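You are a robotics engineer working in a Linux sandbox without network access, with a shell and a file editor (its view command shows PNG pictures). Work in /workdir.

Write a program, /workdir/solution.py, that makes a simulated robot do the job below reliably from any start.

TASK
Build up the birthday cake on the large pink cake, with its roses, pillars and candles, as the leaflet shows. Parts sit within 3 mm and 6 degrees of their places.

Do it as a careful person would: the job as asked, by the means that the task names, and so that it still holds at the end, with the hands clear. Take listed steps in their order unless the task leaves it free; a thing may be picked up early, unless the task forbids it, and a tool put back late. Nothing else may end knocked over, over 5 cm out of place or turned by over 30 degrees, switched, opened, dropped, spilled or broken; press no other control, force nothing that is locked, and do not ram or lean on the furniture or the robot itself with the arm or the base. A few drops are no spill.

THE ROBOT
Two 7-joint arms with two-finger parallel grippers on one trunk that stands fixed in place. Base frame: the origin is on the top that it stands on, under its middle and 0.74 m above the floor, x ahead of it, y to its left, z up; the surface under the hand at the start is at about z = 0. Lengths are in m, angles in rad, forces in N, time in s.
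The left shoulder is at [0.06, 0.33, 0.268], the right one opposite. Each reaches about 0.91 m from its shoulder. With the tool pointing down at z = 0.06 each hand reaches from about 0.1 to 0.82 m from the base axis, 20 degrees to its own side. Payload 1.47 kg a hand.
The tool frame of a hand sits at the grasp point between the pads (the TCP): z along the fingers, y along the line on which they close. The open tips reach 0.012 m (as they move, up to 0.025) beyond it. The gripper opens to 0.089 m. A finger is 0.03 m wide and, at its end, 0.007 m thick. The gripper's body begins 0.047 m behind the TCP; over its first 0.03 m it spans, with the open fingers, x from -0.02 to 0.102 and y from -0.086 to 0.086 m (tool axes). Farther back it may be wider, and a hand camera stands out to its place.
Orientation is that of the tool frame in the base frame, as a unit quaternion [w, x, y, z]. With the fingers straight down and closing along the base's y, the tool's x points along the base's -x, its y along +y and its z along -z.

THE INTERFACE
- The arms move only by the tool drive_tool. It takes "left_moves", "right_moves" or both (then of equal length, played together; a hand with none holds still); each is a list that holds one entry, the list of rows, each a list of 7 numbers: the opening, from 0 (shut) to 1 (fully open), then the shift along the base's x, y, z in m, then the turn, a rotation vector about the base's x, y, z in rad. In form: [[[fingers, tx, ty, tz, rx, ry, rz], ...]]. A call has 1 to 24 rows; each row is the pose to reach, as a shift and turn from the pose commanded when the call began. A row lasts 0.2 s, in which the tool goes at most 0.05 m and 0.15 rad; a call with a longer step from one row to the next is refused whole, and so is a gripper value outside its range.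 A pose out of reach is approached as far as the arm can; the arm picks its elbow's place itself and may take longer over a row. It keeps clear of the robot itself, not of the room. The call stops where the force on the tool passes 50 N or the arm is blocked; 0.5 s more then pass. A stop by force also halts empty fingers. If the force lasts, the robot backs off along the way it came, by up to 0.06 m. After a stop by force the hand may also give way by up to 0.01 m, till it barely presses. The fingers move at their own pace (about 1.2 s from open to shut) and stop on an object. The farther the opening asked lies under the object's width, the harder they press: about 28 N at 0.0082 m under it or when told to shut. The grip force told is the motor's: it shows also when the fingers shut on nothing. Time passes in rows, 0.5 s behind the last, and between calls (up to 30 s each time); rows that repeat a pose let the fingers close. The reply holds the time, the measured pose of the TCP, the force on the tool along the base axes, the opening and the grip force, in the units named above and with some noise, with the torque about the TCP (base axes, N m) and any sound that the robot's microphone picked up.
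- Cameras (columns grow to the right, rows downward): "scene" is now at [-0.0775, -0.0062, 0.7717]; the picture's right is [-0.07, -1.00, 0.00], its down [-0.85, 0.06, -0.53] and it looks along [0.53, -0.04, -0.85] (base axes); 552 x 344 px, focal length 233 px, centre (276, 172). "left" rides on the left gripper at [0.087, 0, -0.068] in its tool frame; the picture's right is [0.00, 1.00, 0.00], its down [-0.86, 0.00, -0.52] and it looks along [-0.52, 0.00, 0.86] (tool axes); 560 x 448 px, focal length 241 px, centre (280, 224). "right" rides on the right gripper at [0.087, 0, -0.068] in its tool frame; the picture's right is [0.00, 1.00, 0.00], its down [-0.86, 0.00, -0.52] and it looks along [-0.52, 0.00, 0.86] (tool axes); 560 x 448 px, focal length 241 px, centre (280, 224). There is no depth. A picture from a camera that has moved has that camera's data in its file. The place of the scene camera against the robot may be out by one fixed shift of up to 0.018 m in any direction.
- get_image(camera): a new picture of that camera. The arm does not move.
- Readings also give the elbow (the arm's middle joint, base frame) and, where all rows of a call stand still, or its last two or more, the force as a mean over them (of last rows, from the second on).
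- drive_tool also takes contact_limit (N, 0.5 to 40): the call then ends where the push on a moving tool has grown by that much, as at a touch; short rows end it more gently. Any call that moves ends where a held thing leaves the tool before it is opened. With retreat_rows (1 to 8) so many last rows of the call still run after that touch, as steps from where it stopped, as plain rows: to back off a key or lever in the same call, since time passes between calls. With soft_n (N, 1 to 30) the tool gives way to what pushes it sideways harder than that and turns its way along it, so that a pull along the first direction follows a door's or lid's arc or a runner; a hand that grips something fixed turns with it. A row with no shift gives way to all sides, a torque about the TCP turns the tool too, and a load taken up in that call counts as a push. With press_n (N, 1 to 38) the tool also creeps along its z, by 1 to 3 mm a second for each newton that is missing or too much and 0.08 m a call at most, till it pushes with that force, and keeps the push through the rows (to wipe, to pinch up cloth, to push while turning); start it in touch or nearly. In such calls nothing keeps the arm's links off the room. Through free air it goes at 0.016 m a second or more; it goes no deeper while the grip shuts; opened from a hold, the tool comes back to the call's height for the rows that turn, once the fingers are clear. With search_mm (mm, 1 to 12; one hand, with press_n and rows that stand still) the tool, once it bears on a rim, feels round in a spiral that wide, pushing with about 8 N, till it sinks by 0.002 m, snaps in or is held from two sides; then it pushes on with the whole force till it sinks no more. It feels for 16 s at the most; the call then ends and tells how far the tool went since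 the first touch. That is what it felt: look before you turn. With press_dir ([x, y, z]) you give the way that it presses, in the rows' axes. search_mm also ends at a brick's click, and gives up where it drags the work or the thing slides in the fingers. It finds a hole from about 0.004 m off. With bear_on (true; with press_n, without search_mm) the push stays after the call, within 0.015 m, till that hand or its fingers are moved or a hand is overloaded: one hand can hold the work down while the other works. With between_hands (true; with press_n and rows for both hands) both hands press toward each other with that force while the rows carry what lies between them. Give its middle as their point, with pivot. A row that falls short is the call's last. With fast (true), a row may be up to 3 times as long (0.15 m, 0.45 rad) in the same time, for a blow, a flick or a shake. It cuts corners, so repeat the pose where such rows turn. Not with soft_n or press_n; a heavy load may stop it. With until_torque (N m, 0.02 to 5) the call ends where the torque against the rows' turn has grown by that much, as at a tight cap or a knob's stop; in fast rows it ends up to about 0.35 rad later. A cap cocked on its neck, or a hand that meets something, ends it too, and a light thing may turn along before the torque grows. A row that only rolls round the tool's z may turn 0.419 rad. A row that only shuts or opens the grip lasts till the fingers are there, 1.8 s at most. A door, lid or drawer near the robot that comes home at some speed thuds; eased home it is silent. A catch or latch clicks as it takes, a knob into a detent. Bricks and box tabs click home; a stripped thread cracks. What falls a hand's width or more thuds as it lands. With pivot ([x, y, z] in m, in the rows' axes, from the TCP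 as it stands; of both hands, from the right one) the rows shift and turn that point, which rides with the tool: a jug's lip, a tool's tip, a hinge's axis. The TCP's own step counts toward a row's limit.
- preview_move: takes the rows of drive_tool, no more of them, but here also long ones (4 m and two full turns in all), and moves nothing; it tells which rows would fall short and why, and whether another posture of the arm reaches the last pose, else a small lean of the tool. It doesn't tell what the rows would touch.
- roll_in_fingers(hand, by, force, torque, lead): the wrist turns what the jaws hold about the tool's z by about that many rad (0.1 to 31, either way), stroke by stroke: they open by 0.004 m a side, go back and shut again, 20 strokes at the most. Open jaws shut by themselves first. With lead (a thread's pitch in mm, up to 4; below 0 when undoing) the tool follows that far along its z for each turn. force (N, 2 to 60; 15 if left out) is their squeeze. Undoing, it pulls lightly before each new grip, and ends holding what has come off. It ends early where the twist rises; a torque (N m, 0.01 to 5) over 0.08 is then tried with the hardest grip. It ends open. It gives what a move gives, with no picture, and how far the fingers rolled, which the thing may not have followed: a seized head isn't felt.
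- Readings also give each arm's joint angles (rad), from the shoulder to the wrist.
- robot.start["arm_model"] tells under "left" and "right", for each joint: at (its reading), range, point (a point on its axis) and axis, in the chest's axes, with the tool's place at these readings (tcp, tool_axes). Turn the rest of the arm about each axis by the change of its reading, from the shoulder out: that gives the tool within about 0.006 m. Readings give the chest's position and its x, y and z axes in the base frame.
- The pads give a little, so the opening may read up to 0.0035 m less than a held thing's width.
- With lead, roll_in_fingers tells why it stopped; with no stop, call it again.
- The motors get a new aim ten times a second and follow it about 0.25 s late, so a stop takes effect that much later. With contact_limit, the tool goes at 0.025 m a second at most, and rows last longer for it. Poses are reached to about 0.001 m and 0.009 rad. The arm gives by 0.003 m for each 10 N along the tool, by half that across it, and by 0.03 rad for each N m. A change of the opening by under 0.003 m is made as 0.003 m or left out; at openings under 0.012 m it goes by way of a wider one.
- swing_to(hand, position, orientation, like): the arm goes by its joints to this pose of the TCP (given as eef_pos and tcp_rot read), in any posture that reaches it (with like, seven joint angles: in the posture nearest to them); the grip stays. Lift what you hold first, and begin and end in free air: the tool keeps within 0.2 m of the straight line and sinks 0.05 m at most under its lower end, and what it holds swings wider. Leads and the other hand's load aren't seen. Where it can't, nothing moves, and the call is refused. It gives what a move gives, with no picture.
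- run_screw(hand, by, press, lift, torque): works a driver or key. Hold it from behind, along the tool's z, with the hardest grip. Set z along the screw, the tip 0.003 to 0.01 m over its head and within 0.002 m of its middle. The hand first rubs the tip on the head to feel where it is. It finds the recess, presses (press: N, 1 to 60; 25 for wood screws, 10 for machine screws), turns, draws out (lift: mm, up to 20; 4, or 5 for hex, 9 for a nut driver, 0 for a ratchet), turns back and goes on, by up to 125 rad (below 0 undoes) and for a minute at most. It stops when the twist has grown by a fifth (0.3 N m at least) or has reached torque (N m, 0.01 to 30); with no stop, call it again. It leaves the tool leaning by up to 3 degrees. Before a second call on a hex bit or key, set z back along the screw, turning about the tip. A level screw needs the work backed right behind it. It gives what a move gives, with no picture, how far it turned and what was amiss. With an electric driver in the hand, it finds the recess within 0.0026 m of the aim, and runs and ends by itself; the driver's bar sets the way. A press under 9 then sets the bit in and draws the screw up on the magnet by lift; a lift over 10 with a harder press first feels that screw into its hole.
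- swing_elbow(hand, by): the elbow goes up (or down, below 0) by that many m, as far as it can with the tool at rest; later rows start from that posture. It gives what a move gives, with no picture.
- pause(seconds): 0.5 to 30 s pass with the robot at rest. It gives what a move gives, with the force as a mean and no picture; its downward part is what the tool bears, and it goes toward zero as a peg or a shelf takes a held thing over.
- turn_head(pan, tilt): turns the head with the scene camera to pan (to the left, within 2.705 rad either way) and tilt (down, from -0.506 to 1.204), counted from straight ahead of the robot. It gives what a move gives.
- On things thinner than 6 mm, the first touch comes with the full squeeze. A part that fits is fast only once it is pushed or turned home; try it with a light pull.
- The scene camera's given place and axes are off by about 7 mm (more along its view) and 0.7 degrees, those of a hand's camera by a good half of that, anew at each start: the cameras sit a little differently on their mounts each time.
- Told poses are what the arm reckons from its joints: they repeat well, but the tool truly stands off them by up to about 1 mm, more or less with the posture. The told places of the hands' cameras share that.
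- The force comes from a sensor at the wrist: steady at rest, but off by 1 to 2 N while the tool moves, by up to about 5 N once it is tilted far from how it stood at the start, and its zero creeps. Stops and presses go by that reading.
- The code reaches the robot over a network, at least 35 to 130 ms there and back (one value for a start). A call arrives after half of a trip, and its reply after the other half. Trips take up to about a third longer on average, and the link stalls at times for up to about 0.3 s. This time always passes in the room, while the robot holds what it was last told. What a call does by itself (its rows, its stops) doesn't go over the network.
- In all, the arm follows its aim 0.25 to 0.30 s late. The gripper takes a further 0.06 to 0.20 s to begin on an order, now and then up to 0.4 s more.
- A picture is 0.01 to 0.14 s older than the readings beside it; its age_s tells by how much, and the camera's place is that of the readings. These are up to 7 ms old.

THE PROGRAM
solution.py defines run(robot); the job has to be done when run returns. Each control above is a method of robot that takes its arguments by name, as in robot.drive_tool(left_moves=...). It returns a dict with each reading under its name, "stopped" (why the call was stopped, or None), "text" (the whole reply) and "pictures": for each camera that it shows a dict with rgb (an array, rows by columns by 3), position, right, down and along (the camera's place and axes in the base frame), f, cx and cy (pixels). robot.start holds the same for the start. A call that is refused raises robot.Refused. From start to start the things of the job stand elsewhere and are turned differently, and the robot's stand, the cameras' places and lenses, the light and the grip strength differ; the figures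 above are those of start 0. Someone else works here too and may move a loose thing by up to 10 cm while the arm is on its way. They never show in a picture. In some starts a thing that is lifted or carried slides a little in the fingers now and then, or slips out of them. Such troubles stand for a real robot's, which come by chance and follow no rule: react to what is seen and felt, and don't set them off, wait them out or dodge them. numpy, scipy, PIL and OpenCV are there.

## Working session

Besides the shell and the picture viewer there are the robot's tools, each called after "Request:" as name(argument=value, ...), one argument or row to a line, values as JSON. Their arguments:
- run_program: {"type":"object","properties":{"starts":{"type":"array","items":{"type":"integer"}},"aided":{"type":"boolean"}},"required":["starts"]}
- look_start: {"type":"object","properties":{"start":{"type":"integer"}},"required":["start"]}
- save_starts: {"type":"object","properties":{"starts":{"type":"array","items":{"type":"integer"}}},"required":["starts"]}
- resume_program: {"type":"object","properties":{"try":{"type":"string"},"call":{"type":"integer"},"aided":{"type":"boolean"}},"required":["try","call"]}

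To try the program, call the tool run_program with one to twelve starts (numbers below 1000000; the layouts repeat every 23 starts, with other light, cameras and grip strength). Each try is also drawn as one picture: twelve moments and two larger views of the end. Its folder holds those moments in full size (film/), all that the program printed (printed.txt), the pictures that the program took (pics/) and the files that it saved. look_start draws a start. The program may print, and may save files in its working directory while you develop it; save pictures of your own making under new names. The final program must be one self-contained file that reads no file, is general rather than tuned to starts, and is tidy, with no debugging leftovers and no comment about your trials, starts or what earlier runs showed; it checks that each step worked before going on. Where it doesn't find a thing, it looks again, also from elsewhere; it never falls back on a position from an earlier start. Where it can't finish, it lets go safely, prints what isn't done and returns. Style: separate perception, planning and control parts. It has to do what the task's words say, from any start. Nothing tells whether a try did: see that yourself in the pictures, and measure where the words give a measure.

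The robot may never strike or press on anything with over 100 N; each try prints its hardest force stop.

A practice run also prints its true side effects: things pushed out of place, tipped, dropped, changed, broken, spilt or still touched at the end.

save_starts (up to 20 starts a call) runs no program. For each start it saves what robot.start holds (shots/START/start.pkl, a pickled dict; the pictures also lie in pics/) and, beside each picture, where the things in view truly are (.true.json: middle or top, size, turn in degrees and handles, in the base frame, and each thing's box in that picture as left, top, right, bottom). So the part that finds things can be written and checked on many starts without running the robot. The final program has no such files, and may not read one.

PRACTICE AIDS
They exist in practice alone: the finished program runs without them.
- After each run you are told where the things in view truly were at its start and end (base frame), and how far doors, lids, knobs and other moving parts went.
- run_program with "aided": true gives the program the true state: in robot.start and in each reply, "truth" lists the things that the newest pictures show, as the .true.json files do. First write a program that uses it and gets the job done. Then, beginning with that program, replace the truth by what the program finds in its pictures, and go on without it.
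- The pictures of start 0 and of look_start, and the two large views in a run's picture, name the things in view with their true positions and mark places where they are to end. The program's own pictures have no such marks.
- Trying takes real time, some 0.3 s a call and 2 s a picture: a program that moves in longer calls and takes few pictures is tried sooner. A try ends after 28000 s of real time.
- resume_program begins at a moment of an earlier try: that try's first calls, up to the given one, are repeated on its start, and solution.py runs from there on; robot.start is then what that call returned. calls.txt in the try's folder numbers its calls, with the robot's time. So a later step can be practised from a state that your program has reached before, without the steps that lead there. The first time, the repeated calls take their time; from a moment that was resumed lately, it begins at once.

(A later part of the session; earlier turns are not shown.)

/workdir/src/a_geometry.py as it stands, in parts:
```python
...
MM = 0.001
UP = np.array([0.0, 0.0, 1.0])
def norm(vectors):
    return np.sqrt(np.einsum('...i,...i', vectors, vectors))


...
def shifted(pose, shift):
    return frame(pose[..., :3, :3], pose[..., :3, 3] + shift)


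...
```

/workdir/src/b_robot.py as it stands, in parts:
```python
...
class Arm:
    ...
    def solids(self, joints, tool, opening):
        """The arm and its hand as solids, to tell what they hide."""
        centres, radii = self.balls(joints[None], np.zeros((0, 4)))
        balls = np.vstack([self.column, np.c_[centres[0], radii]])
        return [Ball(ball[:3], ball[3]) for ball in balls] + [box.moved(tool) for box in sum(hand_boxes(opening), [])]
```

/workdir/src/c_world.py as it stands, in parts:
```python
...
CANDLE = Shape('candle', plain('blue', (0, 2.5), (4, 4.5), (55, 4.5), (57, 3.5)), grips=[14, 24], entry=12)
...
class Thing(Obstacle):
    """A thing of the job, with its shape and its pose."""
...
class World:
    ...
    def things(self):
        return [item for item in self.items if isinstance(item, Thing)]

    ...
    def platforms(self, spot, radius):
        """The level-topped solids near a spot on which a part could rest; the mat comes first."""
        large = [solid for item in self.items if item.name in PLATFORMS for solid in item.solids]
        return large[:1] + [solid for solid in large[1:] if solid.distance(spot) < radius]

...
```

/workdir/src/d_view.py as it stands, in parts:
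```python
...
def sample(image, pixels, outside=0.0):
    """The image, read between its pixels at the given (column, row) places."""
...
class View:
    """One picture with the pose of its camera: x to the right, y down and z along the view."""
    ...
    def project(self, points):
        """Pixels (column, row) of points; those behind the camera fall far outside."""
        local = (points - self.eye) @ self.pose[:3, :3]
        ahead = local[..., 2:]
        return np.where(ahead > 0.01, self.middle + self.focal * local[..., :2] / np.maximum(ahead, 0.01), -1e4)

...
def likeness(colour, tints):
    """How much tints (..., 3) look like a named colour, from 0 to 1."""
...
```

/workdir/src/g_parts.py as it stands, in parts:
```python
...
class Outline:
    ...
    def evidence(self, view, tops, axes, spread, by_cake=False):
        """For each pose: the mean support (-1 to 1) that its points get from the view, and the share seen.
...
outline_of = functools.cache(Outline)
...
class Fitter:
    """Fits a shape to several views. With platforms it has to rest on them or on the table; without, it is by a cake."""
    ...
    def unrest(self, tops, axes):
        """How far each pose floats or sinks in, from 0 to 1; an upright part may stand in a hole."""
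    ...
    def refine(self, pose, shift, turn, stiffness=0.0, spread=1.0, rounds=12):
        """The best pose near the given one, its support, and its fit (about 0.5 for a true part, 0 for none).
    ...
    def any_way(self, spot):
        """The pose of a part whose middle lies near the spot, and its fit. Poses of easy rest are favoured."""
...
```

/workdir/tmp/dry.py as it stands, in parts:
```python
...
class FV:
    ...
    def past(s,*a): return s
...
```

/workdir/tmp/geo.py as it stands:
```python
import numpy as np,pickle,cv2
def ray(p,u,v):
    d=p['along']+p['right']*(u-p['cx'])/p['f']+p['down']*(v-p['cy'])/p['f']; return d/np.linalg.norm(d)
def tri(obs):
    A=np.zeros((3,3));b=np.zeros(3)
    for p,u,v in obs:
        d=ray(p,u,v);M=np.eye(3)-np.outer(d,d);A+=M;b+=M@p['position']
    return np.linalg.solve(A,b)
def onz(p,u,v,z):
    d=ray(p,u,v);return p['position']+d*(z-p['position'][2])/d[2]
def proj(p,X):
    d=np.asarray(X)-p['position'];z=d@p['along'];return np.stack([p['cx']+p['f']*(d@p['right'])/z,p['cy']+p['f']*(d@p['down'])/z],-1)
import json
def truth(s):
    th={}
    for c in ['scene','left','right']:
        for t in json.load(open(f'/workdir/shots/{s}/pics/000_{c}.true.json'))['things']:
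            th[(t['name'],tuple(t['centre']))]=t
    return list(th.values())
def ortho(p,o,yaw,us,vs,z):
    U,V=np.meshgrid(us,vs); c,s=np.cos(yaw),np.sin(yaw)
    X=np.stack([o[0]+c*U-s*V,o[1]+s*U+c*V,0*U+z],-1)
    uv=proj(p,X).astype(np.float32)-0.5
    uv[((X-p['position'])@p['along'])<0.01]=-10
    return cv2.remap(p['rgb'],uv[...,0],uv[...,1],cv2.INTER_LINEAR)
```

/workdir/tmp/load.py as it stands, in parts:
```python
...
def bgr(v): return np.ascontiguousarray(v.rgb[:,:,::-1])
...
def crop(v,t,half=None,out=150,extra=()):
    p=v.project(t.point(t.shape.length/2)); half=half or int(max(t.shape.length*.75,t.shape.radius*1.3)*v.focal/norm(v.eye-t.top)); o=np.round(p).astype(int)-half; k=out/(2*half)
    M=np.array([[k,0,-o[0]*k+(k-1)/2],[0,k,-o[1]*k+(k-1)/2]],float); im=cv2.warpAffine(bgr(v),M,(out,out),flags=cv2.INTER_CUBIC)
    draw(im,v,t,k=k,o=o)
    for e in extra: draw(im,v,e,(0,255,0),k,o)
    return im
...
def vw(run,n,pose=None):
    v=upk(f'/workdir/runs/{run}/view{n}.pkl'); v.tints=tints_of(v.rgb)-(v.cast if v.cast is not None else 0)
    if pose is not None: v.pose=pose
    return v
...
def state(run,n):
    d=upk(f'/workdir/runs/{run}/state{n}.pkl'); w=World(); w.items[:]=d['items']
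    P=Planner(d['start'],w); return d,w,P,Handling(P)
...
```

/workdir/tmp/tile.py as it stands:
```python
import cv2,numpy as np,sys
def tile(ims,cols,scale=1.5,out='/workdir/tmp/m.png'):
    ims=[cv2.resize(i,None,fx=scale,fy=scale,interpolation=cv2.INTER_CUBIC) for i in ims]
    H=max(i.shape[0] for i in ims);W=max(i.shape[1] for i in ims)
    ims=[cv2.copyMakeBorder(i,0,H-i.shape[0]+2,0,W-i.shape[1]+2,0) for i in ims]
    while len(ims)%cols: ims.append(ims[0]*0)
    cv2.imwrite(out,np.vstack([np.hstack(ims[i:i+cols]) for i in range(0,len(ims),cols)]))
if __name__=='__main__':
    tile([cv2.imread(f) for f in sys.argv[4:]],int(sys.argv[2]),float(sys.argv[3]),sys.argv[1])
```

```bash
cd /workdir && cat tmp/load.py && cat tmp/t36.py && cat src/g_parts.py && grep -n "found" runs/022_start32/log.txt | sed -n '1,400p' | awk -F: '$1>0' | tail -60 | cut -c1-160 | head -30
```

```text
import glob,pickle,time,sys,json
exec(''.join(open(f).read() for f in sorted(glob.glob('/workdir/src/[a-x]_*.py'))))
np.set_printoptions(precision=4,suppress=True,linewidth=170)
sys.path.insert(0,'/workdir/tmp')
from tile import tile
from geo import truth
def start(s): return pickle.load(open(f'/workdir/shots/{s}/start.pkl','rb'))
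def data(path):
    d=pickle.load(open(path,'rb')); V=[]
    for x in d['views']:
        v=View.__new__(View); v.__dict__.update(x); V.append(v); v.tints=tints_of(v.rgb)
        v.robot=[Box(p,h) if n=='Box' else Ball(p[:3,3],h) for n,p,h in v.robot] if isinstance(v.robot,list) else []
    d['views']=V; return d
def bgr(v): return np.ascontiguousarray(v.rgb[:,:,::-1])
SURV={int(p.split('start')[1].split('/')[0]):p for p in glob.glob('/workdir/runs/011_start*/data.pkl')}
def alltruth(d,s=None):
    T={}
    for v in d['views']:
        for t in v.truth or []: T[(t['name'],tuple(t['centre']))]=t
    return list(T.values())
def readtool(v):
    i=0 if v.hand=='left' else 1; n=len(v.robot)//2
    return v.robot[i*n+17].pose@inverse(hand_boxes(0.0888)[0][0].pose)
def calibrated(s):
    import os
    d=data(SURV[s]); V=[v for v in d['views'] if v.hand]; f=f'/workdir/tmp/cal{s}.pkl'
    for v in V: v.tool=frame(v.tool[:3,:3],readtool(v)[:3,3])
    if not os.path.exists(f):
        S=[v.past() for v in V]
        pose,m,ok=calibrate(S,find_pink_disc(S,d['mat']))
        for v in V: v.pose=v.tool@m[v.hand]
        if not first_hole_is_red([v.past() for v in V],pose): pose=pose@frame(about(2,np.pi))
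        pickle.dump((pose,m),open(f,'wb'))
    d['cake'],d['mounts']=pickle.load(open(f,'rb'))
    for v in V: v.pose=v.tool@d['mounts'][v.hand]
    d['hand']=V; d['scenes']=[View(d['start']['pictures']['scene']),d['views'][-1]]; d['truth']=alltruth(d)
    return d

def laid(s):
    d=calibrated(s); board,lf,casts=pickle.load(open(f'/workdir/tmp/lay{s}.pkl','rb'))
    for v in d['hand']: v.tints=v.tints-casts[v.hand].astype(np.float32)
    w=World(); del w.items[1:]; w.add(board_at(board)); w.add(leaflet_at(lf)); w.add(Thing(BIG_CAKE,d['cake']))
    c=transform(board,STAND_PLACE[None])[0]*[1,1,0]+UP*0.093
    sp,fit=match_holes([v.past() for v in d['hand']],SMALL_CAKE,upright(c),0.02,np.radians(np.arange(0,90,1.0)))
    w.add(Thing(SMALL_CAKE,sp)); d.update(world=w,board=board,leaflet=lf,small=sp,smallfit=fit); return d
KEY={'red rose':'red sugar','yellow rose':'yellow sugar','pillar':'pillar','holder':'holder','candle':'twist','plate':'separator'}
def centre(t): return t.point((0.039 if t.shape is PLATE else t.shape.length)/2)
def match(t,T):
    c=centre(t); T=[x for x in T if KEY[t.name] in x['name']]
    if not T: return None,np.ones(3),0
    x=min(T,key=lambda x:norm(c-x['centre'])); return x,c-x['centre'],np.degrees(angle_between(t.axis,-UP))-x['tilt']
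def draw(im,v,t,col=(255,0,255),k=1,o=(0,0)):
    ol=outline_of(t.shape); tw=v.eye-t.top; i=int(round(angle_between(tw,t.axis)/ol.STEP))
    for p in v.project(t.top+ol.points[i,:48]@axes_along(t.axis,tw).T): cv2.circle(im,tuple(np.round(((p-o+.5)*k-.5)*16).astype(int)),12,col,-1,cv2.LINE_AA,4)
def crop(v,t,half=None,out=150,extra=()):
    p=v.project(t.point(t.shape.length/2)); half=half or int(max(t.shape.length*.75,t.shape.radius*1.3)*v.focal/norm(v.eye-t.top)); o=np.round(p).astype(int)-half; k=out/(2*half)
    M=np.array([[k,0,-o[0]*k+(k-1)/2],[0,k,-o[1]*k+(k-1)/2]],float); im=cv2.warpAffine(bgr(v),M,(out,out),flags=cv2.INTER_CUBIC)
    draw(im,v,t,k=k,o=o)
    for e in extra: draw(im,v,e,(0,255,0),k,o)
    return im
_dev=open('/workdir/tmp/dev.py').read()
SHAPES={s.name:s for s in (PLATE,*ROSES.values(),CANDLE,PILLAR,HOLDER,BIG_CAKE,SMALL_CAKE,FOOT,BOARD)}
class Upk(pickle.Unpickler):
    def persistent_load(s,p): return SHAPES[p[1]] if p[0]=='shape' else globals()[p[1]] if p[0]=='class' else None
def upk(p): return Upk(open(p,'rb')).load()
def vw(run,n,pose=None):
    v=upk(f'/workdir/runs/{run}/view{n}.pkl'); v.tints=tints_of(v.rgb)-(v.cast if v.cast is not None else 0)
    if pose is not None: v.pose=pose
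    return v
def views_of(run): return sorted(int(p.split('view')[1][:-4]) for p in glob.glob(f'/workdir/runs/{run}/view*.pkl'))
def state(run,n):
    d=upk(f'/workdir/runs/{run}/state{n}.pkl'); w=World(); w.items[:]=d['items']
    P=Planner(d['start'],w); return d,w,P,Handling(P)
def desc(m): return None if m is None else f'{m.hand[0]} {"E" if abs(m.hold[1,2])>.7 else "b"}{np.degrees(np.arctan2(m.hold[0,2],m.hold[2,2])):.0f} t{np.degrees(angle_between(m.tool[:3,2],-UP)):.0f} w{m.opening*1000:.0f} c{m.cost:.1f}'
exec(open('/workdir/tmp/load.py').read())
run=sys.argv[1]; ims=[]
for n in map(int,sys.argv[2:]):
    v=vw(run,n); ims.append(bgr(v))
cv2.imwrite('/workdir/tmp/m.png',np.hstack(ims))
# ======================================================================================
# Perception: the loose parts
# ======================================================================================

SURE_FIT = 0.4
LOOK_ALIKE = {'yellow': 'gold', 'gold': 'yellow'}


class Outline:
    """Points on a shape's silhouette and on its face, for each angle between its axis and the eye.

    They are given in the shape's frame, turned so that the eye lies toward +x.
    """

    STEP, EDGE_POINTS, FACE_POINTS = np.radians(5), 48, 16

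    def __init__(self, shape):
        self.palette = sorted(set(shape.colours))
        corners = np.vstack([[0, 0], np.c_[shape.depths, shape.radii], [shape.length, 0]])
        along = np.r_[0, np.cumsum(norm(np.diff(corners, axis=0)))]
        self.grain = along[-1] / 170
        marks = np.arange(0, along[-1], self.grain)
        depths, radii = (np.interp(marks, along, column) for column in corners.T)
        rings = radii[:, None, None] * circle(96) + depths[:, None, None] * UP
        rows = np.clip(np.searchsorted(along, marks) - 2, 0, len(shape.colours) - 1)
        colours = np.repeat([self.palette.index(shape.colours[row]) for row in rows], rings.shape[1])
        tables = [self.trace(rings, colours, tilt) for tilt in np.arange(0, np.pi + 0.01, self.STEP)]
        self.points, self.normals, self.colours, sizes = (np.array(table) for table in zip(*tables))
        self.weights = np.repeat(sizes / sizes.mean(0), [self.EDGE_POINTS, self.FACE_POINTS], 1) / self.points.shape[1]

    def trace(self, rings, colours, tilt):
        axes, points = about(1, tilt), rings.reshape(-1, 3)
        flat = (rings @ axes)[..., :2] / self.grain * 2
        flat += 4 - flat.min((0, 1))
        front = np.full((flat.max((0, 1))[::-1] + 5).astype(int), -1, np.int32)
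        for i in np.arange(len(rings) - 1)[::1 if tilt < np.pi / 2 else -1]:
            hull = cv2.convexHull(np.round(flat[i:i + 2].reshape(-1, 2)).astype(np.int32))
            cv2.fillConvexPoly(front, hull, int(i))
        mask = (front >= 0).astype(np.uint8)
        rim = max(cv2.findContours(mask, cv2.RETR_EXTERNAL, cv2.CHAIN_APPROX_NONE)[0], key=len)[:, 0]
        picks = np.linspace(0, len(rim), self.EDGE_POINTS, endpoint=False).astype(int)
        tangents = unit(rim[(picks + 4) % len(rim)] - rim[picks - 4])
        inside = np.argwhere(cv2.erode(mask, np.ones((5, 5))))[:, ::-1]
        spots = np.vstack([rim[picks], inside[np.linspace(0, len(inside) - 1, self.FACE_POINTS + 2).astype(int)[1:-1]]])
        ring = front[spots[:, 1], spots[:, 0]]
        nearest = ring * rings.shape[1] + norm(flat[ring] - spots[:, None]).argmin(1)
        places = np.c_[(spots - flat[0, 0]) * self.grain / 2, points[nearest] @ axes[:, 2]] @ axes.T
        normals = np.c_[-tangents[:, 1], tangents[:, 0], np.zeros(len(picks))] @ axes.T
        return places, normals, colours[nearest], (cv2.arcLength(rim, True), mask.sum())

    def evidence(self, view, tops, axes, spread, by_cake=False):
        """For each pose: the mean support (-1 to 1) that its points get from the view, and the share seen.

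        By a cake, white takes on the cake's colour: there faint edges count, and none that lack the part's colour.
        """
        toward = view.eye - tops
        sides = np.round(angle_between(toward, axes) / self.STEP).astype(int)
        turned = np.swapaxes(axes_along(axes, toward), 1, 2)
        points = tops[:, None] + self.points[sides] @ turned
        pixel = (spread * norm(toward) / view.focal)[:, None, None]
        edge, face = np.split(points, [self.EDGE_POINTS], 1)
        outward, depth = self.normals[sides] @ turned, np.clip(1.5 * MM, pixel, 2.2 * pixel)
        places = np.hstack([edge - outward * pixel, edge + outward * pixel, edge - outward * depth, face])
        inner, outer, body = np.split(sample(view.tints, view.project(places)), [self.EDGE_POINTS, 2 * self.EDGE_POINTS], 1)
        palette = [{'white': 'pale' if by_cake else 'ivory', 'gold': 'shiny'}.get(colour, colour) for colour in self.palette]
        own = np.choose(self.colours[sides], [likeness(colour, body) for colour in palette])
        half, anyhow, bar = (0.15, 0.8, 0.7) if by_cake else (0.35, 1.1, 0.45)
        edges = contrast(inner, outer, half) * (anyhow + (2 - anyhow) * own[:, :self.EDGE_POINTS]) - bar
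        seen = view.sees(points) * self.weights[sides]
        return (np.hstack([edges, own[:, self.EDGE_POINTS:] - 0.6]) * seen).sum(1), seen.sum(1)


outline_of = functools.cache(Outline)


def sphere(count):
    """Directions spread evenly all round."""
    steps = np.arange(count) + 0.5
    return direction(steps * np.pi * (3 - 5 ** 0.5), np.arcsin(1 - 2 * steps / count))


class Fitter:
    """Fits a shape to several views. With platforms it has to rest on them or on the table; without, it is by a cake."""

    def __init__(self, shape, views, random, platforms=None):
        self.shape, self.views, self.random, self.platforms = shape, views, random, platforms

    def unrest(self, tops, axes):
        """How far each pose floats or sinks in, from 0 to 1; an upright part may stand in a hole."""
        if self.platforms is None or self.shape is PLATE:
            return 0
        rings = tops[:, None] + axes[:, None] * self.shape.depths[:, None]
        lowest = rings[..., 2] - self.shape.radii * norm(axes[:, :2])[:, None]
        floating = (lowest - level_under(rings, self.platforms)).min(1)
        sunk = (level_under(rings, self.platforms[:1]) - lowest).max(1)
        for solid in self.platforms[1:]:
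            inside = (0.5 * self.shape.radii - solid.distance(rings)).max(1)
            sunk = np.maximum(sunk, inside * ramp(axes[:, 2], -0.998, -0.99))
        miss = np.maximum(np.maximum(floating, sunk) - 0.5 * MM, 0)
        return miss / (miss + 4 * MM)

    def support(self, tops, axes, spread=1.0):
        """How well the views bear out each pose, and how much of it they show; both summed over the views."""
        total, seen = np.sum([outline_of(self.shape).evidence(view, tops, axes, spread, self.platforms is None)
                              for view in self.views], 0)
        return total - 0.3 * len(self.views) * self.unrest(tops, axes), seen

    def refine(self, pose, shift, turn, stiffness=0.0, spread=1.0, rounds=12):
        """The best pose near the given one, its support, and its fit (about 0.5 for a true part, 0 for none).

        `shift` and `turn` tell how far off the pose may be, and `stiffness` how much it is to be trusted.
        """
        scale = np.r_[np.full(3, shift), np.broadcast_to(turn, 2)]

        def unpack(values):
            axes = unit(pose[:3, 2] + (values * scale)[..., 3:] @ pose[:3, :2].T)
            return pose[:3, 3] + (values * scale)[..., :3] + (pose[:3, 2] - axes) * self.shape.middle, axes

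        def score(values):
            return self.support(*unpack(values), spread)[0] - stiffness * np.log1p(norm(values) ** 2)

        top, axis = unpack(search(score, np.zeros(5), np.ones(5), self.random, rounds)[0])
        total, seen = self.support(top[None], axis[None], spread)
        return frame(axes_along(axis, pose[:3, 0]), top), total[0], total[0] / (seen[0] + 0.25 * len(self.views) ** 0.5)

    def any_way(self, spot):
        """The pose of a part whose middle lies near the spot, and its fit. Poses of easy rest are favoured."""
        shape, axes = self.shape, np.vstack([-UP, UP, sphere(260)])
        axes = axes[axes[:, 2] < {PLATE: -0.8, CANDLE: 0.3}.get(shape, 2)]
        depths = shape.middle + shape.length * (np.linspace(-0.3, 0.3, 5) if shape.length > 0.05 else np.zeros(1))
        tops = spot - axes * depths[:, None, None]
        scores = self.support(tops.reshape(-1, 3), np.tile(axes, (len(depths), 1)), 2.0)[0].reshape(tops.shape[:2])
        poses, scores = frame(axes_along(axes), tops[scores.argmax(0), range(len(axes))]), scores.max(0)
        rough = []
        while len(rough) < 4 and np.isfinite(scores.max()):
            best = scores.argmax()
            scores[angle_between(axes, axes[best]) < 0.9] = -np.inf
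            rough.append(self.refine(poses[best], 3 * MM, 0.2, spread=1.4, rounds=6))
        free = self.refine(max(rough, key=lambda entry: entry[1])[0], 1.5 * MM, 0.12)
        if abs(free[0][2, 2]) < 0.6:
            free = max(free, self.refine(shape.reversed(free[0]), 2 * MM, 0.1), key=lambda entry: entry[1])
        found = [(1.0, free)]
        for pose in poses[np.abs(axes[:, 2]) == 1]:
            found.append((1.15 if pose[2, 2] < 0 else 1.03, self.refine(pose, 3 * MM, 0, rounds=9)))
        if abs(free[0][2, 2]) < 0.6:
            flat = frame(axes_along(free[0][:3, 2] * [1, 1, 0], UP), free[0][:3, 3] + UP * free[0][2, 2] * shape.middle)
            found.append((1.1, self.refine(flat, 2 * MM, (0, 0.1), rounds=9)))
        pose, _, fit = max(found, key=lambda entry: entry[0] * entry[1][1])[1]
        return pose, fit


def nearest_views(views, spot, count=8):
    return sorted((view for view in views if view.sees(spot, 15 * MM)), key=lambda view: norm(view.eye - spot))[:count]


def coloured_spots(views, colour, cells, size, count):
    """The cells (x, y, z, 3) at which most views show a blob of the colour, best first."""
    votes = pooled(views, [likeness(colour, view.tints) for view in views], cells, 1.0)
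    step = norm(cells[1, 0, 0] - cells[0, 0, 0])
    votes = ndimage.gaussian_filter(votes, size / step / 2, mode='constant')
    peaks = np.argwhere((votes == ndimage.maximum_filter(votes, 1 + 2 * int(size / step + 0.5))) & (votes > 0.12))
    peaks = peaks[np.argsort(-votes[tuple(peaks.T)])[:count]]
    return cells[tuple(peaks.T)]


def find_parts(shape, views, cells, world, count, random, hunches=()):
    """Parts of a shape that the world does not hold yet, as (fit, thing), best first.

    About `count` are expected; `hunches` are spots to try besides those that the colour points to.
    """
    colour, size = shape.colours[0], min(shape.radius, 25 * MM)
    alike = [solid for item in world.items for solid in item.solids_of(colour, LOOK_ALIKE.get(colour, colour))]
    plain_views = [view.past(world.solids()) for view in views]
    views = [view.blind_to(alike) for view in plain_views]
    spots, found = coloured_spots(views, colour, cells, size, 2 * count + 3), []
    for spot, usable in [(spot, views) for spot in spots] + [(spot, plain_views) for spot in hunches]:
        near = nearest_views(usable, spot)
        if len(near) >= 2 and not (count and any(fit > SURE_FIT and thing.distance(spot) < 0 for fit, thing in found)):
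            pose, fit = Fitter(shape, near, random, world.platforms(spot, 0.08)).any_way(spot)
            found.append((fit, Thing(shape, pose)))
    kept = []
    for fit, thing in sorted(found, key=lambda entry: -entry[0]):
        if min(item.distance(thing.middle) for item in world.items + [other for _, other in kept]) > 3 * MM:
            kept.append((fit, thing))
    return kept


1317:* found candle []
1326:* found candle [-0.41 -0.6  -0.64 -0.67]
1351:* found candle [0.15]
1364:* found candle [0.15]
1377:* found candle [ 0.16 -0.37]
1389:* found candle []
1396:* found candle [-0.31 -0.35 -0.43 -0.89]
1421:* found candle [ 0.08 -0.38]
1434:* found candle [ 0.14 -0.25]
1447:* found candle [ 0.19 -0.45]
1459:* found candle []
1466:* found candle [-0.83]
1491:* found candle [0.12]
1504:* found candle [0.16]
1518:* found candle [0.15]
1531:* found candle []
1540:* found candle []
1567:* found candle [0.16]
1580:* found candle [ 0.14 -0.91]
1595:* found candle [ 0.16 -0.34]
1607:* found candle []
1614:* found candle [-0.57]
1640:* found candle [0.12]
1653:* found candle [0.1]
1667:* found candle [0.12]
1679:* found candle []
1686:* found candle [-0.24]
1712:* found candle [0.14]
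1725:* found candle [0.11]
1738:* found candle [ 0.14 -0.39]
```

```bash
cd /workdir && awk '/^   #/{n=substr($1,2)+0} n>=836 && n<=870' runs/022_start32/log.txt | grep -E "found|get_image|inspect|TROUBLE" | cut -c1-200
```

```text
   #836 get_image rt=2696 cpu=0.0 t=None camera=right {'taken': ''}
* inspect candle at [0.287 0.306 0.038] err [-176.5  305.8 -190.8] tilt 0/0
   #840 get_image rt=2704 cpu=0.0 t=None camera=left {'taken': ''}
   #843 get_image rt=2710 cpu=0.0 t=None camera=left {'taken': ''}
* found candle [0.22]
   #847 get_image rt=2720 cpu=0.0 t=None camera=left {'taken': ''}
* found candle [0.18]
   #851 get_image rt=2733 cpu=0.0 t=None camera=left {'taken': ''}
* found candle [0.16]
!! TROUBLE Lost a candle is missing
   #854 get_image rt=2744 cpu=0.0 t=None camera=left {'taken': ''}
   #857 get_image rt=2749 cpu=0.0 t=None camera=left {'taken': ''}
   #860 get_image rt=2757 cpu=0.0 t=None camera=left {'taken': ''}
* found candle [0.17]
   #863 get_image rt=2766 cpu=0.0 t=None camera=left {'taken': ''}
   #866 get_image rt=2771 cpu=0.0 t=None camera=left {'taken': ''}
* found candle [ 0.2  -0.49 -1.04]
   #869 get_image rt=2783 cpu=0.0 t=None camera=left {'taken': ''}
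```

```bash
cd /workdir && ls runs/022_start32 | head -20; ls runs/022_start32/state* | tr '\n' ' ' | sed 's/runs\/022_start32\///g'; cat > tmp/t60.py <<'EOF'
exec(open('/workdir/tmp/load.py').read())
run='022_start32'
d,w,P,H=state(run,836)
t=[t for t in w.things() if t.shape is CANDLE and norm(t.middle-[0.287,0.306,0.038])<0.02][0]
ims=[]
for n in (840,843,847,851):
    v=vw(run,n); ims.append(np.vstack([crop(v,t,out=380),crop(v,Thing(CANDLE,shifted(t.pose,UP*1)),out=380) if 0 else cv2.resize(bgr(v),(380,304))]))
cv2.imwrite('/workdir/tmp/m.png',np.hstack(ims))
EOF
OMP_NUM_THREADS=1 python tmp/t60.py
```

```text
calls.txt
film
film.png
held130.pkl
held166.pkl
held202.pkl
held239.pkl
held318.pkl
held368.pkl
held404.pkl
held442.pkl
held496.pkl
held543.pkl
held622.pkl
held628.pkl
held669.pkl
held704.pkl
held738.pkl
held782.pkl
held823.pkl
state1022.pkl state106.pkl state1085.pkl state1149.pkl state1219.pkl state1284.pkl state1348.pkl state140.pkl state1413.pkl state1476.pkl state1543.pkl state1609.pkl state1676.pkl state1742.pkl state177.pkl state212.pkl state249.pkl state269.pkl state294.pkl state331.pkl state378.pkl state414.pkl state451.pkl state458.pkl state472.pkl state509.pkl state555.pkl state595.pkl state638.pkl state679.pkl state714.pkl state73.pkl state751.pkl state792.pkl state836.pkl state915.pkl state956.pkl 
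```

View /workdir/tmp/m.png

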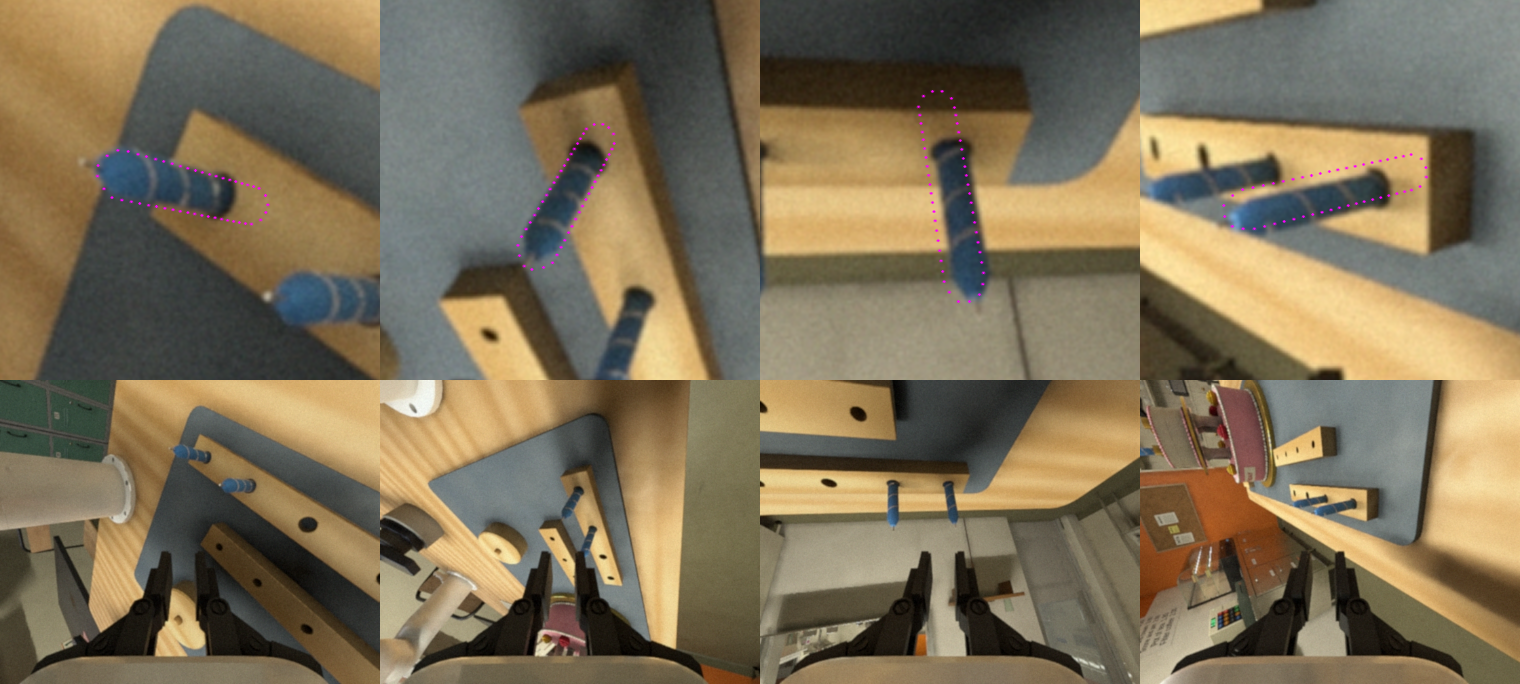

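```bash
cd /workdir && cat src/d_view.py && sed -n '/^CANDLE/,/^$/p' src/c_world.py | head -20
```

```text
# ======================================================================================
# Perception: pictures
# ======================================================================================

def ramp(values, start, end):
    """0 at `start`, 1 at `end`, and linear between them."""
    return np.clip((values - start) / (end - start), 0, 1)


def sample(image, pixels, outside=0.0):
    """The image, read between its pixels at the given (column, row) places."""
    flat = np.asarray(pixels, np.float32).reshape(-1, 2)
    count, width = len(flat), 1024
    flat = np.pad(flat, ((0, -count % width), (0, 0))).reshape(-1, width, 2)
    values = cv2.remap(image, flat, None, cv2.INTER_LINEAR, borderValue=(outside,) * 4)
    return values.reshape((-1,) + image.shape[2:])[:count].reshape(pixels.shape[:-1] + image.shape[2:])


def tints_of(rgb):
    """An image of log brightness, and of red and blue against green as log ratios."""
    logs = np.log(cv2.GaussianBlur(rgb.astype(np.float32), (0, 0), 0.6) + 4)
    return np.dstack([logs[..., 1], logs[..., 0] - logs[..., 1], logs[..., 2] - logs[..., 1]])


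class View:
    """One picture with the pose of its camera: x to the right, y down and z along the view."""

    def __init__(self, picture, hand=None):
        self.hand, self.rgb, self.robot = hand, np.asarray(picture['rgb']), []
        self.tints, self.focal = tints_of(self.rgb), float(picture['f'])
        self.middle = np.array([picture['cx'], picture['cy']]) - 0.5
        self.size = np.array(self.rgb.shape[1::-1])
        axes = np.array([picture[key] for key in ('right', 'down', 'along')], float).T
        self.pose = frame(rotation(rotation_vector(axes)), picture['position'])

    @property
    def eye(self):
        return self.pose[:3, 3]

    def project(self, points):
        """Pixels (column, row) of points; those behind the camera fall far outside."""
        local = (points - self.eye) @ self.pose[:3, :3]
        ahead = local[..., 2:]
        return np.where(ahead > 0.01, self.middle + self.focal * local[..., :2] / np.maximum(ahead, 0.01), -1e4)

    def rays(self, pixels):
        flat = (pixels - self.middle) / self.focal
        return unit(np.concatenate([flat, np.ones_like(flat[..., :1])], -1) @ self.pose[:3, :3].T)

    def on_level(self, pixels, height):
        rays = self.rays(pixels)
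        return self.eye + rays * ((height - self.eye[2]) / np.minimum(rays[..., 2], -1e-3))[..., None]

    def shows(self, pixels, margin=0):
        return ((pixels >= margin) & (pixels <= self.size - 1 - margin)).all(-1)

    def depth_of(self, solids):
        """How far each pixel sees before it meets one of the solids, erring on the near side."""
        columns, rows = (np.arange(0.5, size, 2) for size in self.size)
        rays = self.rays(np.stack(np.meshgrid(columns, rows), -1))
        depth = np.full(rays.shape[:2], 9.0, np.float32)
        for solid in solids:
            local = (solid.centre - self.eye) @ self.pose[:3, :3]
            if local[2] + solid.reach < 0.02:
                continue
            ahead = np.maximum(local[2] + np.array([-1, 1]) * solid.reach, 0.01)[:, None, None]
            corners = self.middle + self.focal * (local[:2] + np.array([[-1], [1]]) * solid.reach) / ahead
            low, high = (np.clip(end / 2, 0, 1e4).astype(int) for end in (corners.min((0, 1)), corners.max((0, 1)) + 3))
            window = np.s_[low[1]:high[1], low[0]:high[0]]
            depth[window] = np.minimum(depth[window], solid.hit(self.eye, rays[window]))
        return cv2.resize(cv2.erode(depth, np.ones((3, 3))), tuple(self.size), interpolation=cv2.INTER_NEAREST)

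    def past(self, solids=(), slack=0.0):
        """The same view, knowing that the robot and these solids hide what lies over `slack` behind them."""
        other = copy.copy(self)
        other.screen = self.depth_of([*self.robot, *solids]) + slack
        return other

    def moved(self, shift):
        other = copy.copy(self)
        other.pose = shifted(self.pose, shift)
        return other

    def blind_to(self, solids):
        """The same view, with nothing seen in front of these solids either."""
        other = copy.copy(self)
        other.screen = np.where(self.depth_of(solids) < np.minimum(self.screen + 0.03, 5), 0, self.screen) if solids else self.screen
        return other

    def sees(self, points, slack=3 * MM):
        """Whether points lie in the picture with nothing known before them."""
        pixels = self.project(points)
        column, row = np.moveaxis(np.clip(np.round(pixels), 0, self.size - 1).astype(int), -1, 0)
        return self.shows(pixels, 2) & (self.screen[row, column] > norm(points - self.eye) - slack)


def likeness(colour, tints):
    """How much tints (..., 3) look like a named colour, from 0 to 1."""
    light, red, blue = np.moveaxis(tints, -1, 0)
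    return {
        'red': lambda: ramp(red, 0.55, 0.9) * ramp(blue, -0.7, -0.3),
        'yellow': lambda: ramp(blue, -0.65, -1.05) * ramp(red, 0.6, 0.42),
        'gold': lambda: ramp(red + blue, -0.25, -0.42) * ramp(blue, -0.3, -0.5),
        'shiny': lambda: np.maximum(likeness('gold', tints), ramp(light, 5.4, 5.5)),
        'blue': lambda: ramp(blue - red, 0.17, 0.4),
        'white': lambda: ramp(blue, -0.33, -0.22) * ramp(red + blue, 0.1, 0) * ramp(light + 2 * (red - blue), 4.8, 5.3),
        'pink': lambda: ramp(red, 0.04, 0.1) * ramp(blue, -0.13, -0.05) * ramp(light, 4.4, 4.8),
        'grey': lambda: ramp(red - blue, 0.16, 0.06) * ramp(red, 0.09, 0.04) * ramp(np.abs(light - 4.3), 1.2, 0.8),
        'ivory': lambda: (ramp(light + 6 * (red - blue), 4.6, 5.2) * ramp(red - blue + 0.15 * light, 1.28, 1.15)
                          * ramp(light, 3.6, 4.1) * ramp(red + blue, 0.25, 0.12)),
        'pale': lambda: ramp(light, 3.7, 4.1) * ramp(red, 0.75, 0.5) * ramp(blue, -0.6, -0.35) * ramp(blue - red, 0.12, 0.04),
        'wood': lambda: ramp(red - blue, 0.3, 0.45) * ramp(red, 0.06, 0.14) * ramp(blue, -0.15, -0.25),
    }[colour]()


def contrast(tints, others, half=0.35):
    """How clearly two colours differ, from 0 to 1; a difference of `half` gives 0.5."""
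    difference = norm((tints - others) * np.array([1, 2, 2], np.float32))
    return difference / (difference + half)


def pooled(views, images, points, doubt=0.3):
    """The mean of the images at the points, over the views that see them; unseen points get 0."""
    total, count = 0, doubt
    for view, image in zip(views, images):
        seen = view.sees(points)
        total, count = total + seen * sample(image, view.project(points)), count + seen
    return total / count


def search(score, start, spread, random, rounds=12, count=80):
    """Climbs to a peak of a score that takes many rows of values at once; returns the values and their score."""
    middle, scatter, weights = np.array(start, float), np.diag(spread), np.log(count // 5 + 0.5) - np.log1p(range(count // 5))
    weights /= weights.sum()
    for _ in range(rounds):
        steps = random.normal(size=(count // 2, len(middle))) @ scatter.T
        steps = np.vstack([steps, -steps])
        best = steps[np.argsort(-score(middle + steps))[:len(weights)]]
        middle = middle + weights @ best
        scatter = np.linalg.cholesky(0.25 * scatter @ scatter.T + 0.75 * (best.T * weights) @ best + 1e-18 * np.eye(len(middle)))
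    return middle, score(middle[None])[0]


CANDLE = Shape('candle', plain('blue', (0, 2.5), (4, 4.5), (55, 4.5), (57, 3.5)), grips=[14, 24], entry=12)
PLATE = Shape('plate', plain('white', (0, 3), (3, 6), (25, 6), (25, 55.5), (30, 55.5)), grips=[9, 14], entry=9, feet=9)
FOOT = Shape('foot', plain('white', (0, 5), (5, 4.6), (9, 2.5)))
BIG_CAKE = Shape('large cake', plain('pink', (0, 97), (73, 97)) + plain('gold', (73, 115), (77, 115)),
                 ring_of_holes(6, 75, 0, 3.7) + ring_of_holes(4, 40, 45, 5.6))
SMALL_CAKE = Shape('small cake', plain('white', (0, 53), (51, 53)) + plain('gold', (51, 72), (55, 72)),
                   ring_of_holes(4, 30, 45, 3.7), entry=25)
```

```bash
cd /workdir && cat > tmp/t60.py <<'EOF'
exec(open('/workdir/tmp/load.py').read())
run='022_start32'
d,w,P,H=state(run,836)
t=[t for t in w.things() if t.shape is CANDLE and norm(t.middle-[0.287,0.306,0.038])<0.02][0]
V=[vw(run,n).past(w.solids([t])) for n in (840,843,847,851)]
F=Fitter(CANDLE,V,P.random,w.platforms(t.middle,0.08))
pose,fit=F.any_way(t.middle); print(pose[:3,3],pose[:3,2],fit, 'unrest',F.unrest(pose[None,:3,3],pose[None,:3,2]))
pose2,s,fit2=F.refine(t.pose,2*MM,0); print(pose2[:3,3],s,fit2,F.unrest(pose2[None,:3,3],pose2[None,:3,2]))
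ims=[]
for v in V:
    print(outline_of(CANDLE).evidence(v,pose[None,:3,3],pose[None,:3,2],1.0), end=' ')
    pts=pose[:3,3]+np.outer(np.linspace(0.005,0.035,6),pose[:3,2])
    b=sample(v.tints,v.project(pts)); print(np.round(b.mean(0),2), np.round(likeness('blue',b),2), v.cast)
    lk=(np.clip(likeness('blue',v.tints),0,1)*255).astype(np.uint8)
    v2=View.__new__(View); v2.__dict__.update(v.__dict__); v2.rgb=np.dstack([lk]*3)
    ims.append(np.vstack([crop(v,Thing(CANDLE,pose),out=300),crop(v2,Thing(CANDLE,pose),out=300)]))
cv2.imwrite('/workdir/tmp/m.png',np.hstack(ims))
EOF
OMP_NUM_THREADS=1 python tmp/t60.py
```

```text
[0.2858 0.3078 0.0666] [ 0.  0. -1.] 0.1616056911709632 unrest [0.]
[0.2858 0.3078 0.0665] 0.6590463526527328 0.16199189494342112 [0.]
(array([0.2722]), array([0.8258])) [ 4.45 -0.31  0.2 ] [1.   1.   0.03 1.   0.24 1.  ] [ 0.     -0.0049 -0.0181]
(array([0.0259]), array([0.8258])) [ 4.14 -0.22  0.12] [1.   0.   1.   0.77 1.   0.  ] [ 0.     -0.0049 -0.0181]
(array([0.2512]), array([0.9584])) [ 4.19 -0.25  0.17] [1. 1. 0. 1. 0. 1.] [ 0.     -0.0049 -0.0181]
(array([0.1081]), array([0.9584])) [ 4.36 -0.28  0.18] [1.   1.   0.92 1.   0.1  0.64] [ 0.     -0.0049 -0.0181]
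```

View /workdir/tmp/m.png

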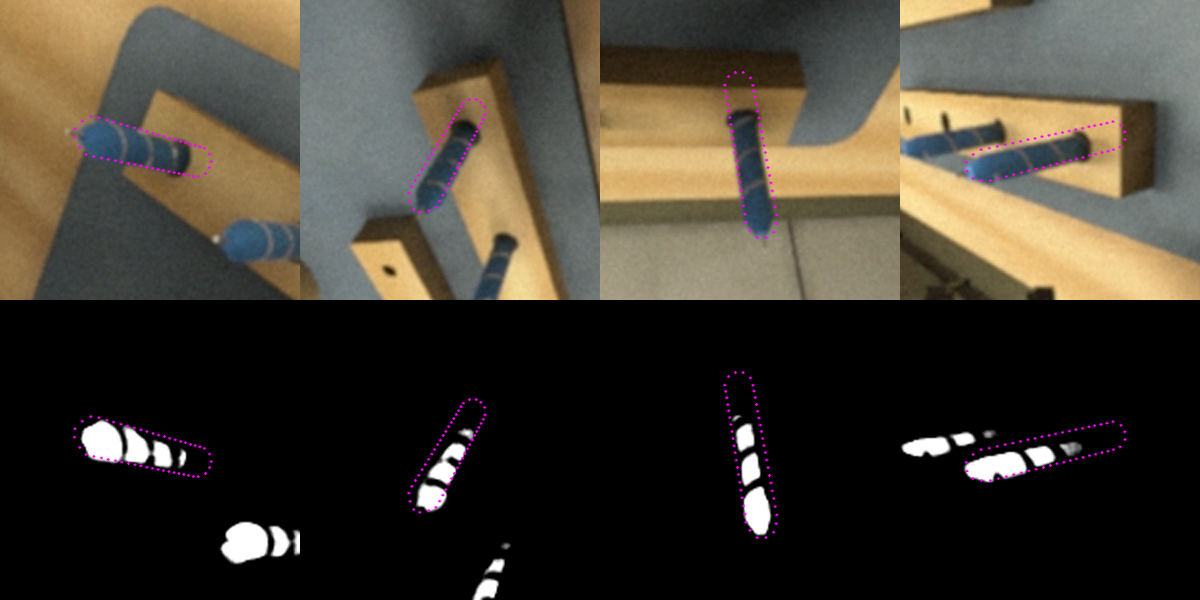

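```bash
cd /workdir && sed -n '/^class Item/,$p' src/c_world.py | head -220; cat src/e_scene.py
```

```text
# ======================================================================================
# Perception: the table's layout
# ======================================================================================

def find_mat(view):
    """The pose of the grey rectangle that has wood all round it, and how well it fits (0 to 1)."""
    picture = np.dstack([likeness(colour, view.tints) for colour in ('grey', 'wood')])
    step = 5 * MM
    across = np.arange(-0.85, 0.85, step)
    inner = np.round(2 * MAT_HALF[1::-1] / step).astype(int)
    best = (0.0, None)
    for yaw in np.radians(np.arange(0, 180, 1.5)):
        cells = transform(frame(about(2, yaw), (0.45, 0, MAT_TOP)), grid(across, across, [0]))
        pixels = view.project(cells.reshape(len(across), -1, 3))
        colours = sample(picture, pixels)
        inside = cv2.boxFilter(colours, -1, tuple(inner), normalize=False) / inner.prod()
        around = cv2.boxFilter(colours, -1, tuple(inner + 16), normalize=False) / inner.prod() - inside
        score = (inside - around) @ [1, -1] * ramp(around[..., 1], 0.05, 0.15)
        score *= np.hypot(across, across[:, None]) < 0.4
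        if score.max() > best[0]:
            best = (score.max(), frame(about(2, yaw), cells[score.argmax()]))
    return best[1], best[0]


def find_board(views, mat):
    """The board's pose from the holes in its racks, given roughly where the mat lies; and the fit."""
    turns = np.radians(np.arange(-5, 5.1, 0.2))
    rough = upright(mat[:3, 3] + UP * (BOARD.length - MAT_TOP), azimuth_of(mat[:3, 0]))
    return match_holes(views, BOARD, rough, 0.06, np.r_[turns, turns + np.pi])


def colour_cast(views, board):
    """How far a camera's tints are off, judged by the grey mat in its views."""
    points = transform(board, grid(np.linspace(-0.4, 0.4, 40), np.linspace(-0.13, 0.13, 13), [BOARD.length - MAT_TOP]))
    tints = np.vstack([sample(view.tints, view.project(points[view.sees(points)])) for view in views])
    warmth = tints[:, 1] - tints[:, 2]
    return (np.median(tints[warmth < np.median(warmth)], 0) - [0, -0.06, 0.01]) * [0, 1, 1]


def find_leaflet(views, board, random):
    """The pose of the pale sheet that stands beside the board, and how well it fits (0 to 1)."""
    border = np.array([(0, a, b) for a, b in grid(*[np.linspace(-1, 1, 7)] * 2) if max(abs(a), abs(b)) == 1])
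    face = SHEET_HALF * grid([0], *[np.linspace(-0.75, 0.75, 4)] * 2)

    def sheet(values, lean):
        return frame(about(2, values[..., 2]) @ about(1, -lean), values * [1, 1, 0]) @ frame(origin=SHEET_HALF * UP)

    def score(values, lean, band):
        sheets = sheet(values, lean)
        points = transform(sheets, np.vstack([face, border * (SHEET_HALF - band), border * (SHEET_HALF + band)]))
        total, count = 0, 1.5
        for view in views:
            in_front = np.sum(unit(view.eye - sheets[:, :3, 3]) * sheets[:, :3, 0], -1) > 0.25
            seen = (view.sees(points) * in_front[:, None])[:, :-len(border)]
            inside, inner, outer = np.split(sample(view.tints, view.project(points)), [len(face), -len(border)], 1)
            edge = likeness('white', inner) * contrast(inner, outer) * (1 - likeness('white', outer))
            total, count = total + seen * np.hstack([likeness('white', inside) - 0.2, 2 * edge - 0.2]), count + seen
        return (total / count).mean(1)

    tries = grid(np.arange(0, 1, 0.05), np.arange(-0.9, 0.9, 0.05), np.radians(np.arange(0, 360, 15)))
    local = transform(inverse(board), tries * [1, 1, 0])
    tries = tries[(np.abs(local[:, :2]) > MAT_HALF[:2] - 0.03).any(1) & (norm(local) < 0.8)]
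    found = []
    for lean in SHEET_LEANS:
        for values in tries[np.argsort(-score(tries, lean, 0.04))[:5]]:
            for band in (0.025, 0.01, 0.004):
                values, fit = search(functools.partial(score, lean=lean, band=band), values,
                                     band * np.array([1, 1, 5]), random, 5, 40)
            found.append((sheet(values, lean), fit))
    return max(found, key=lambda entry: entry[1])
```

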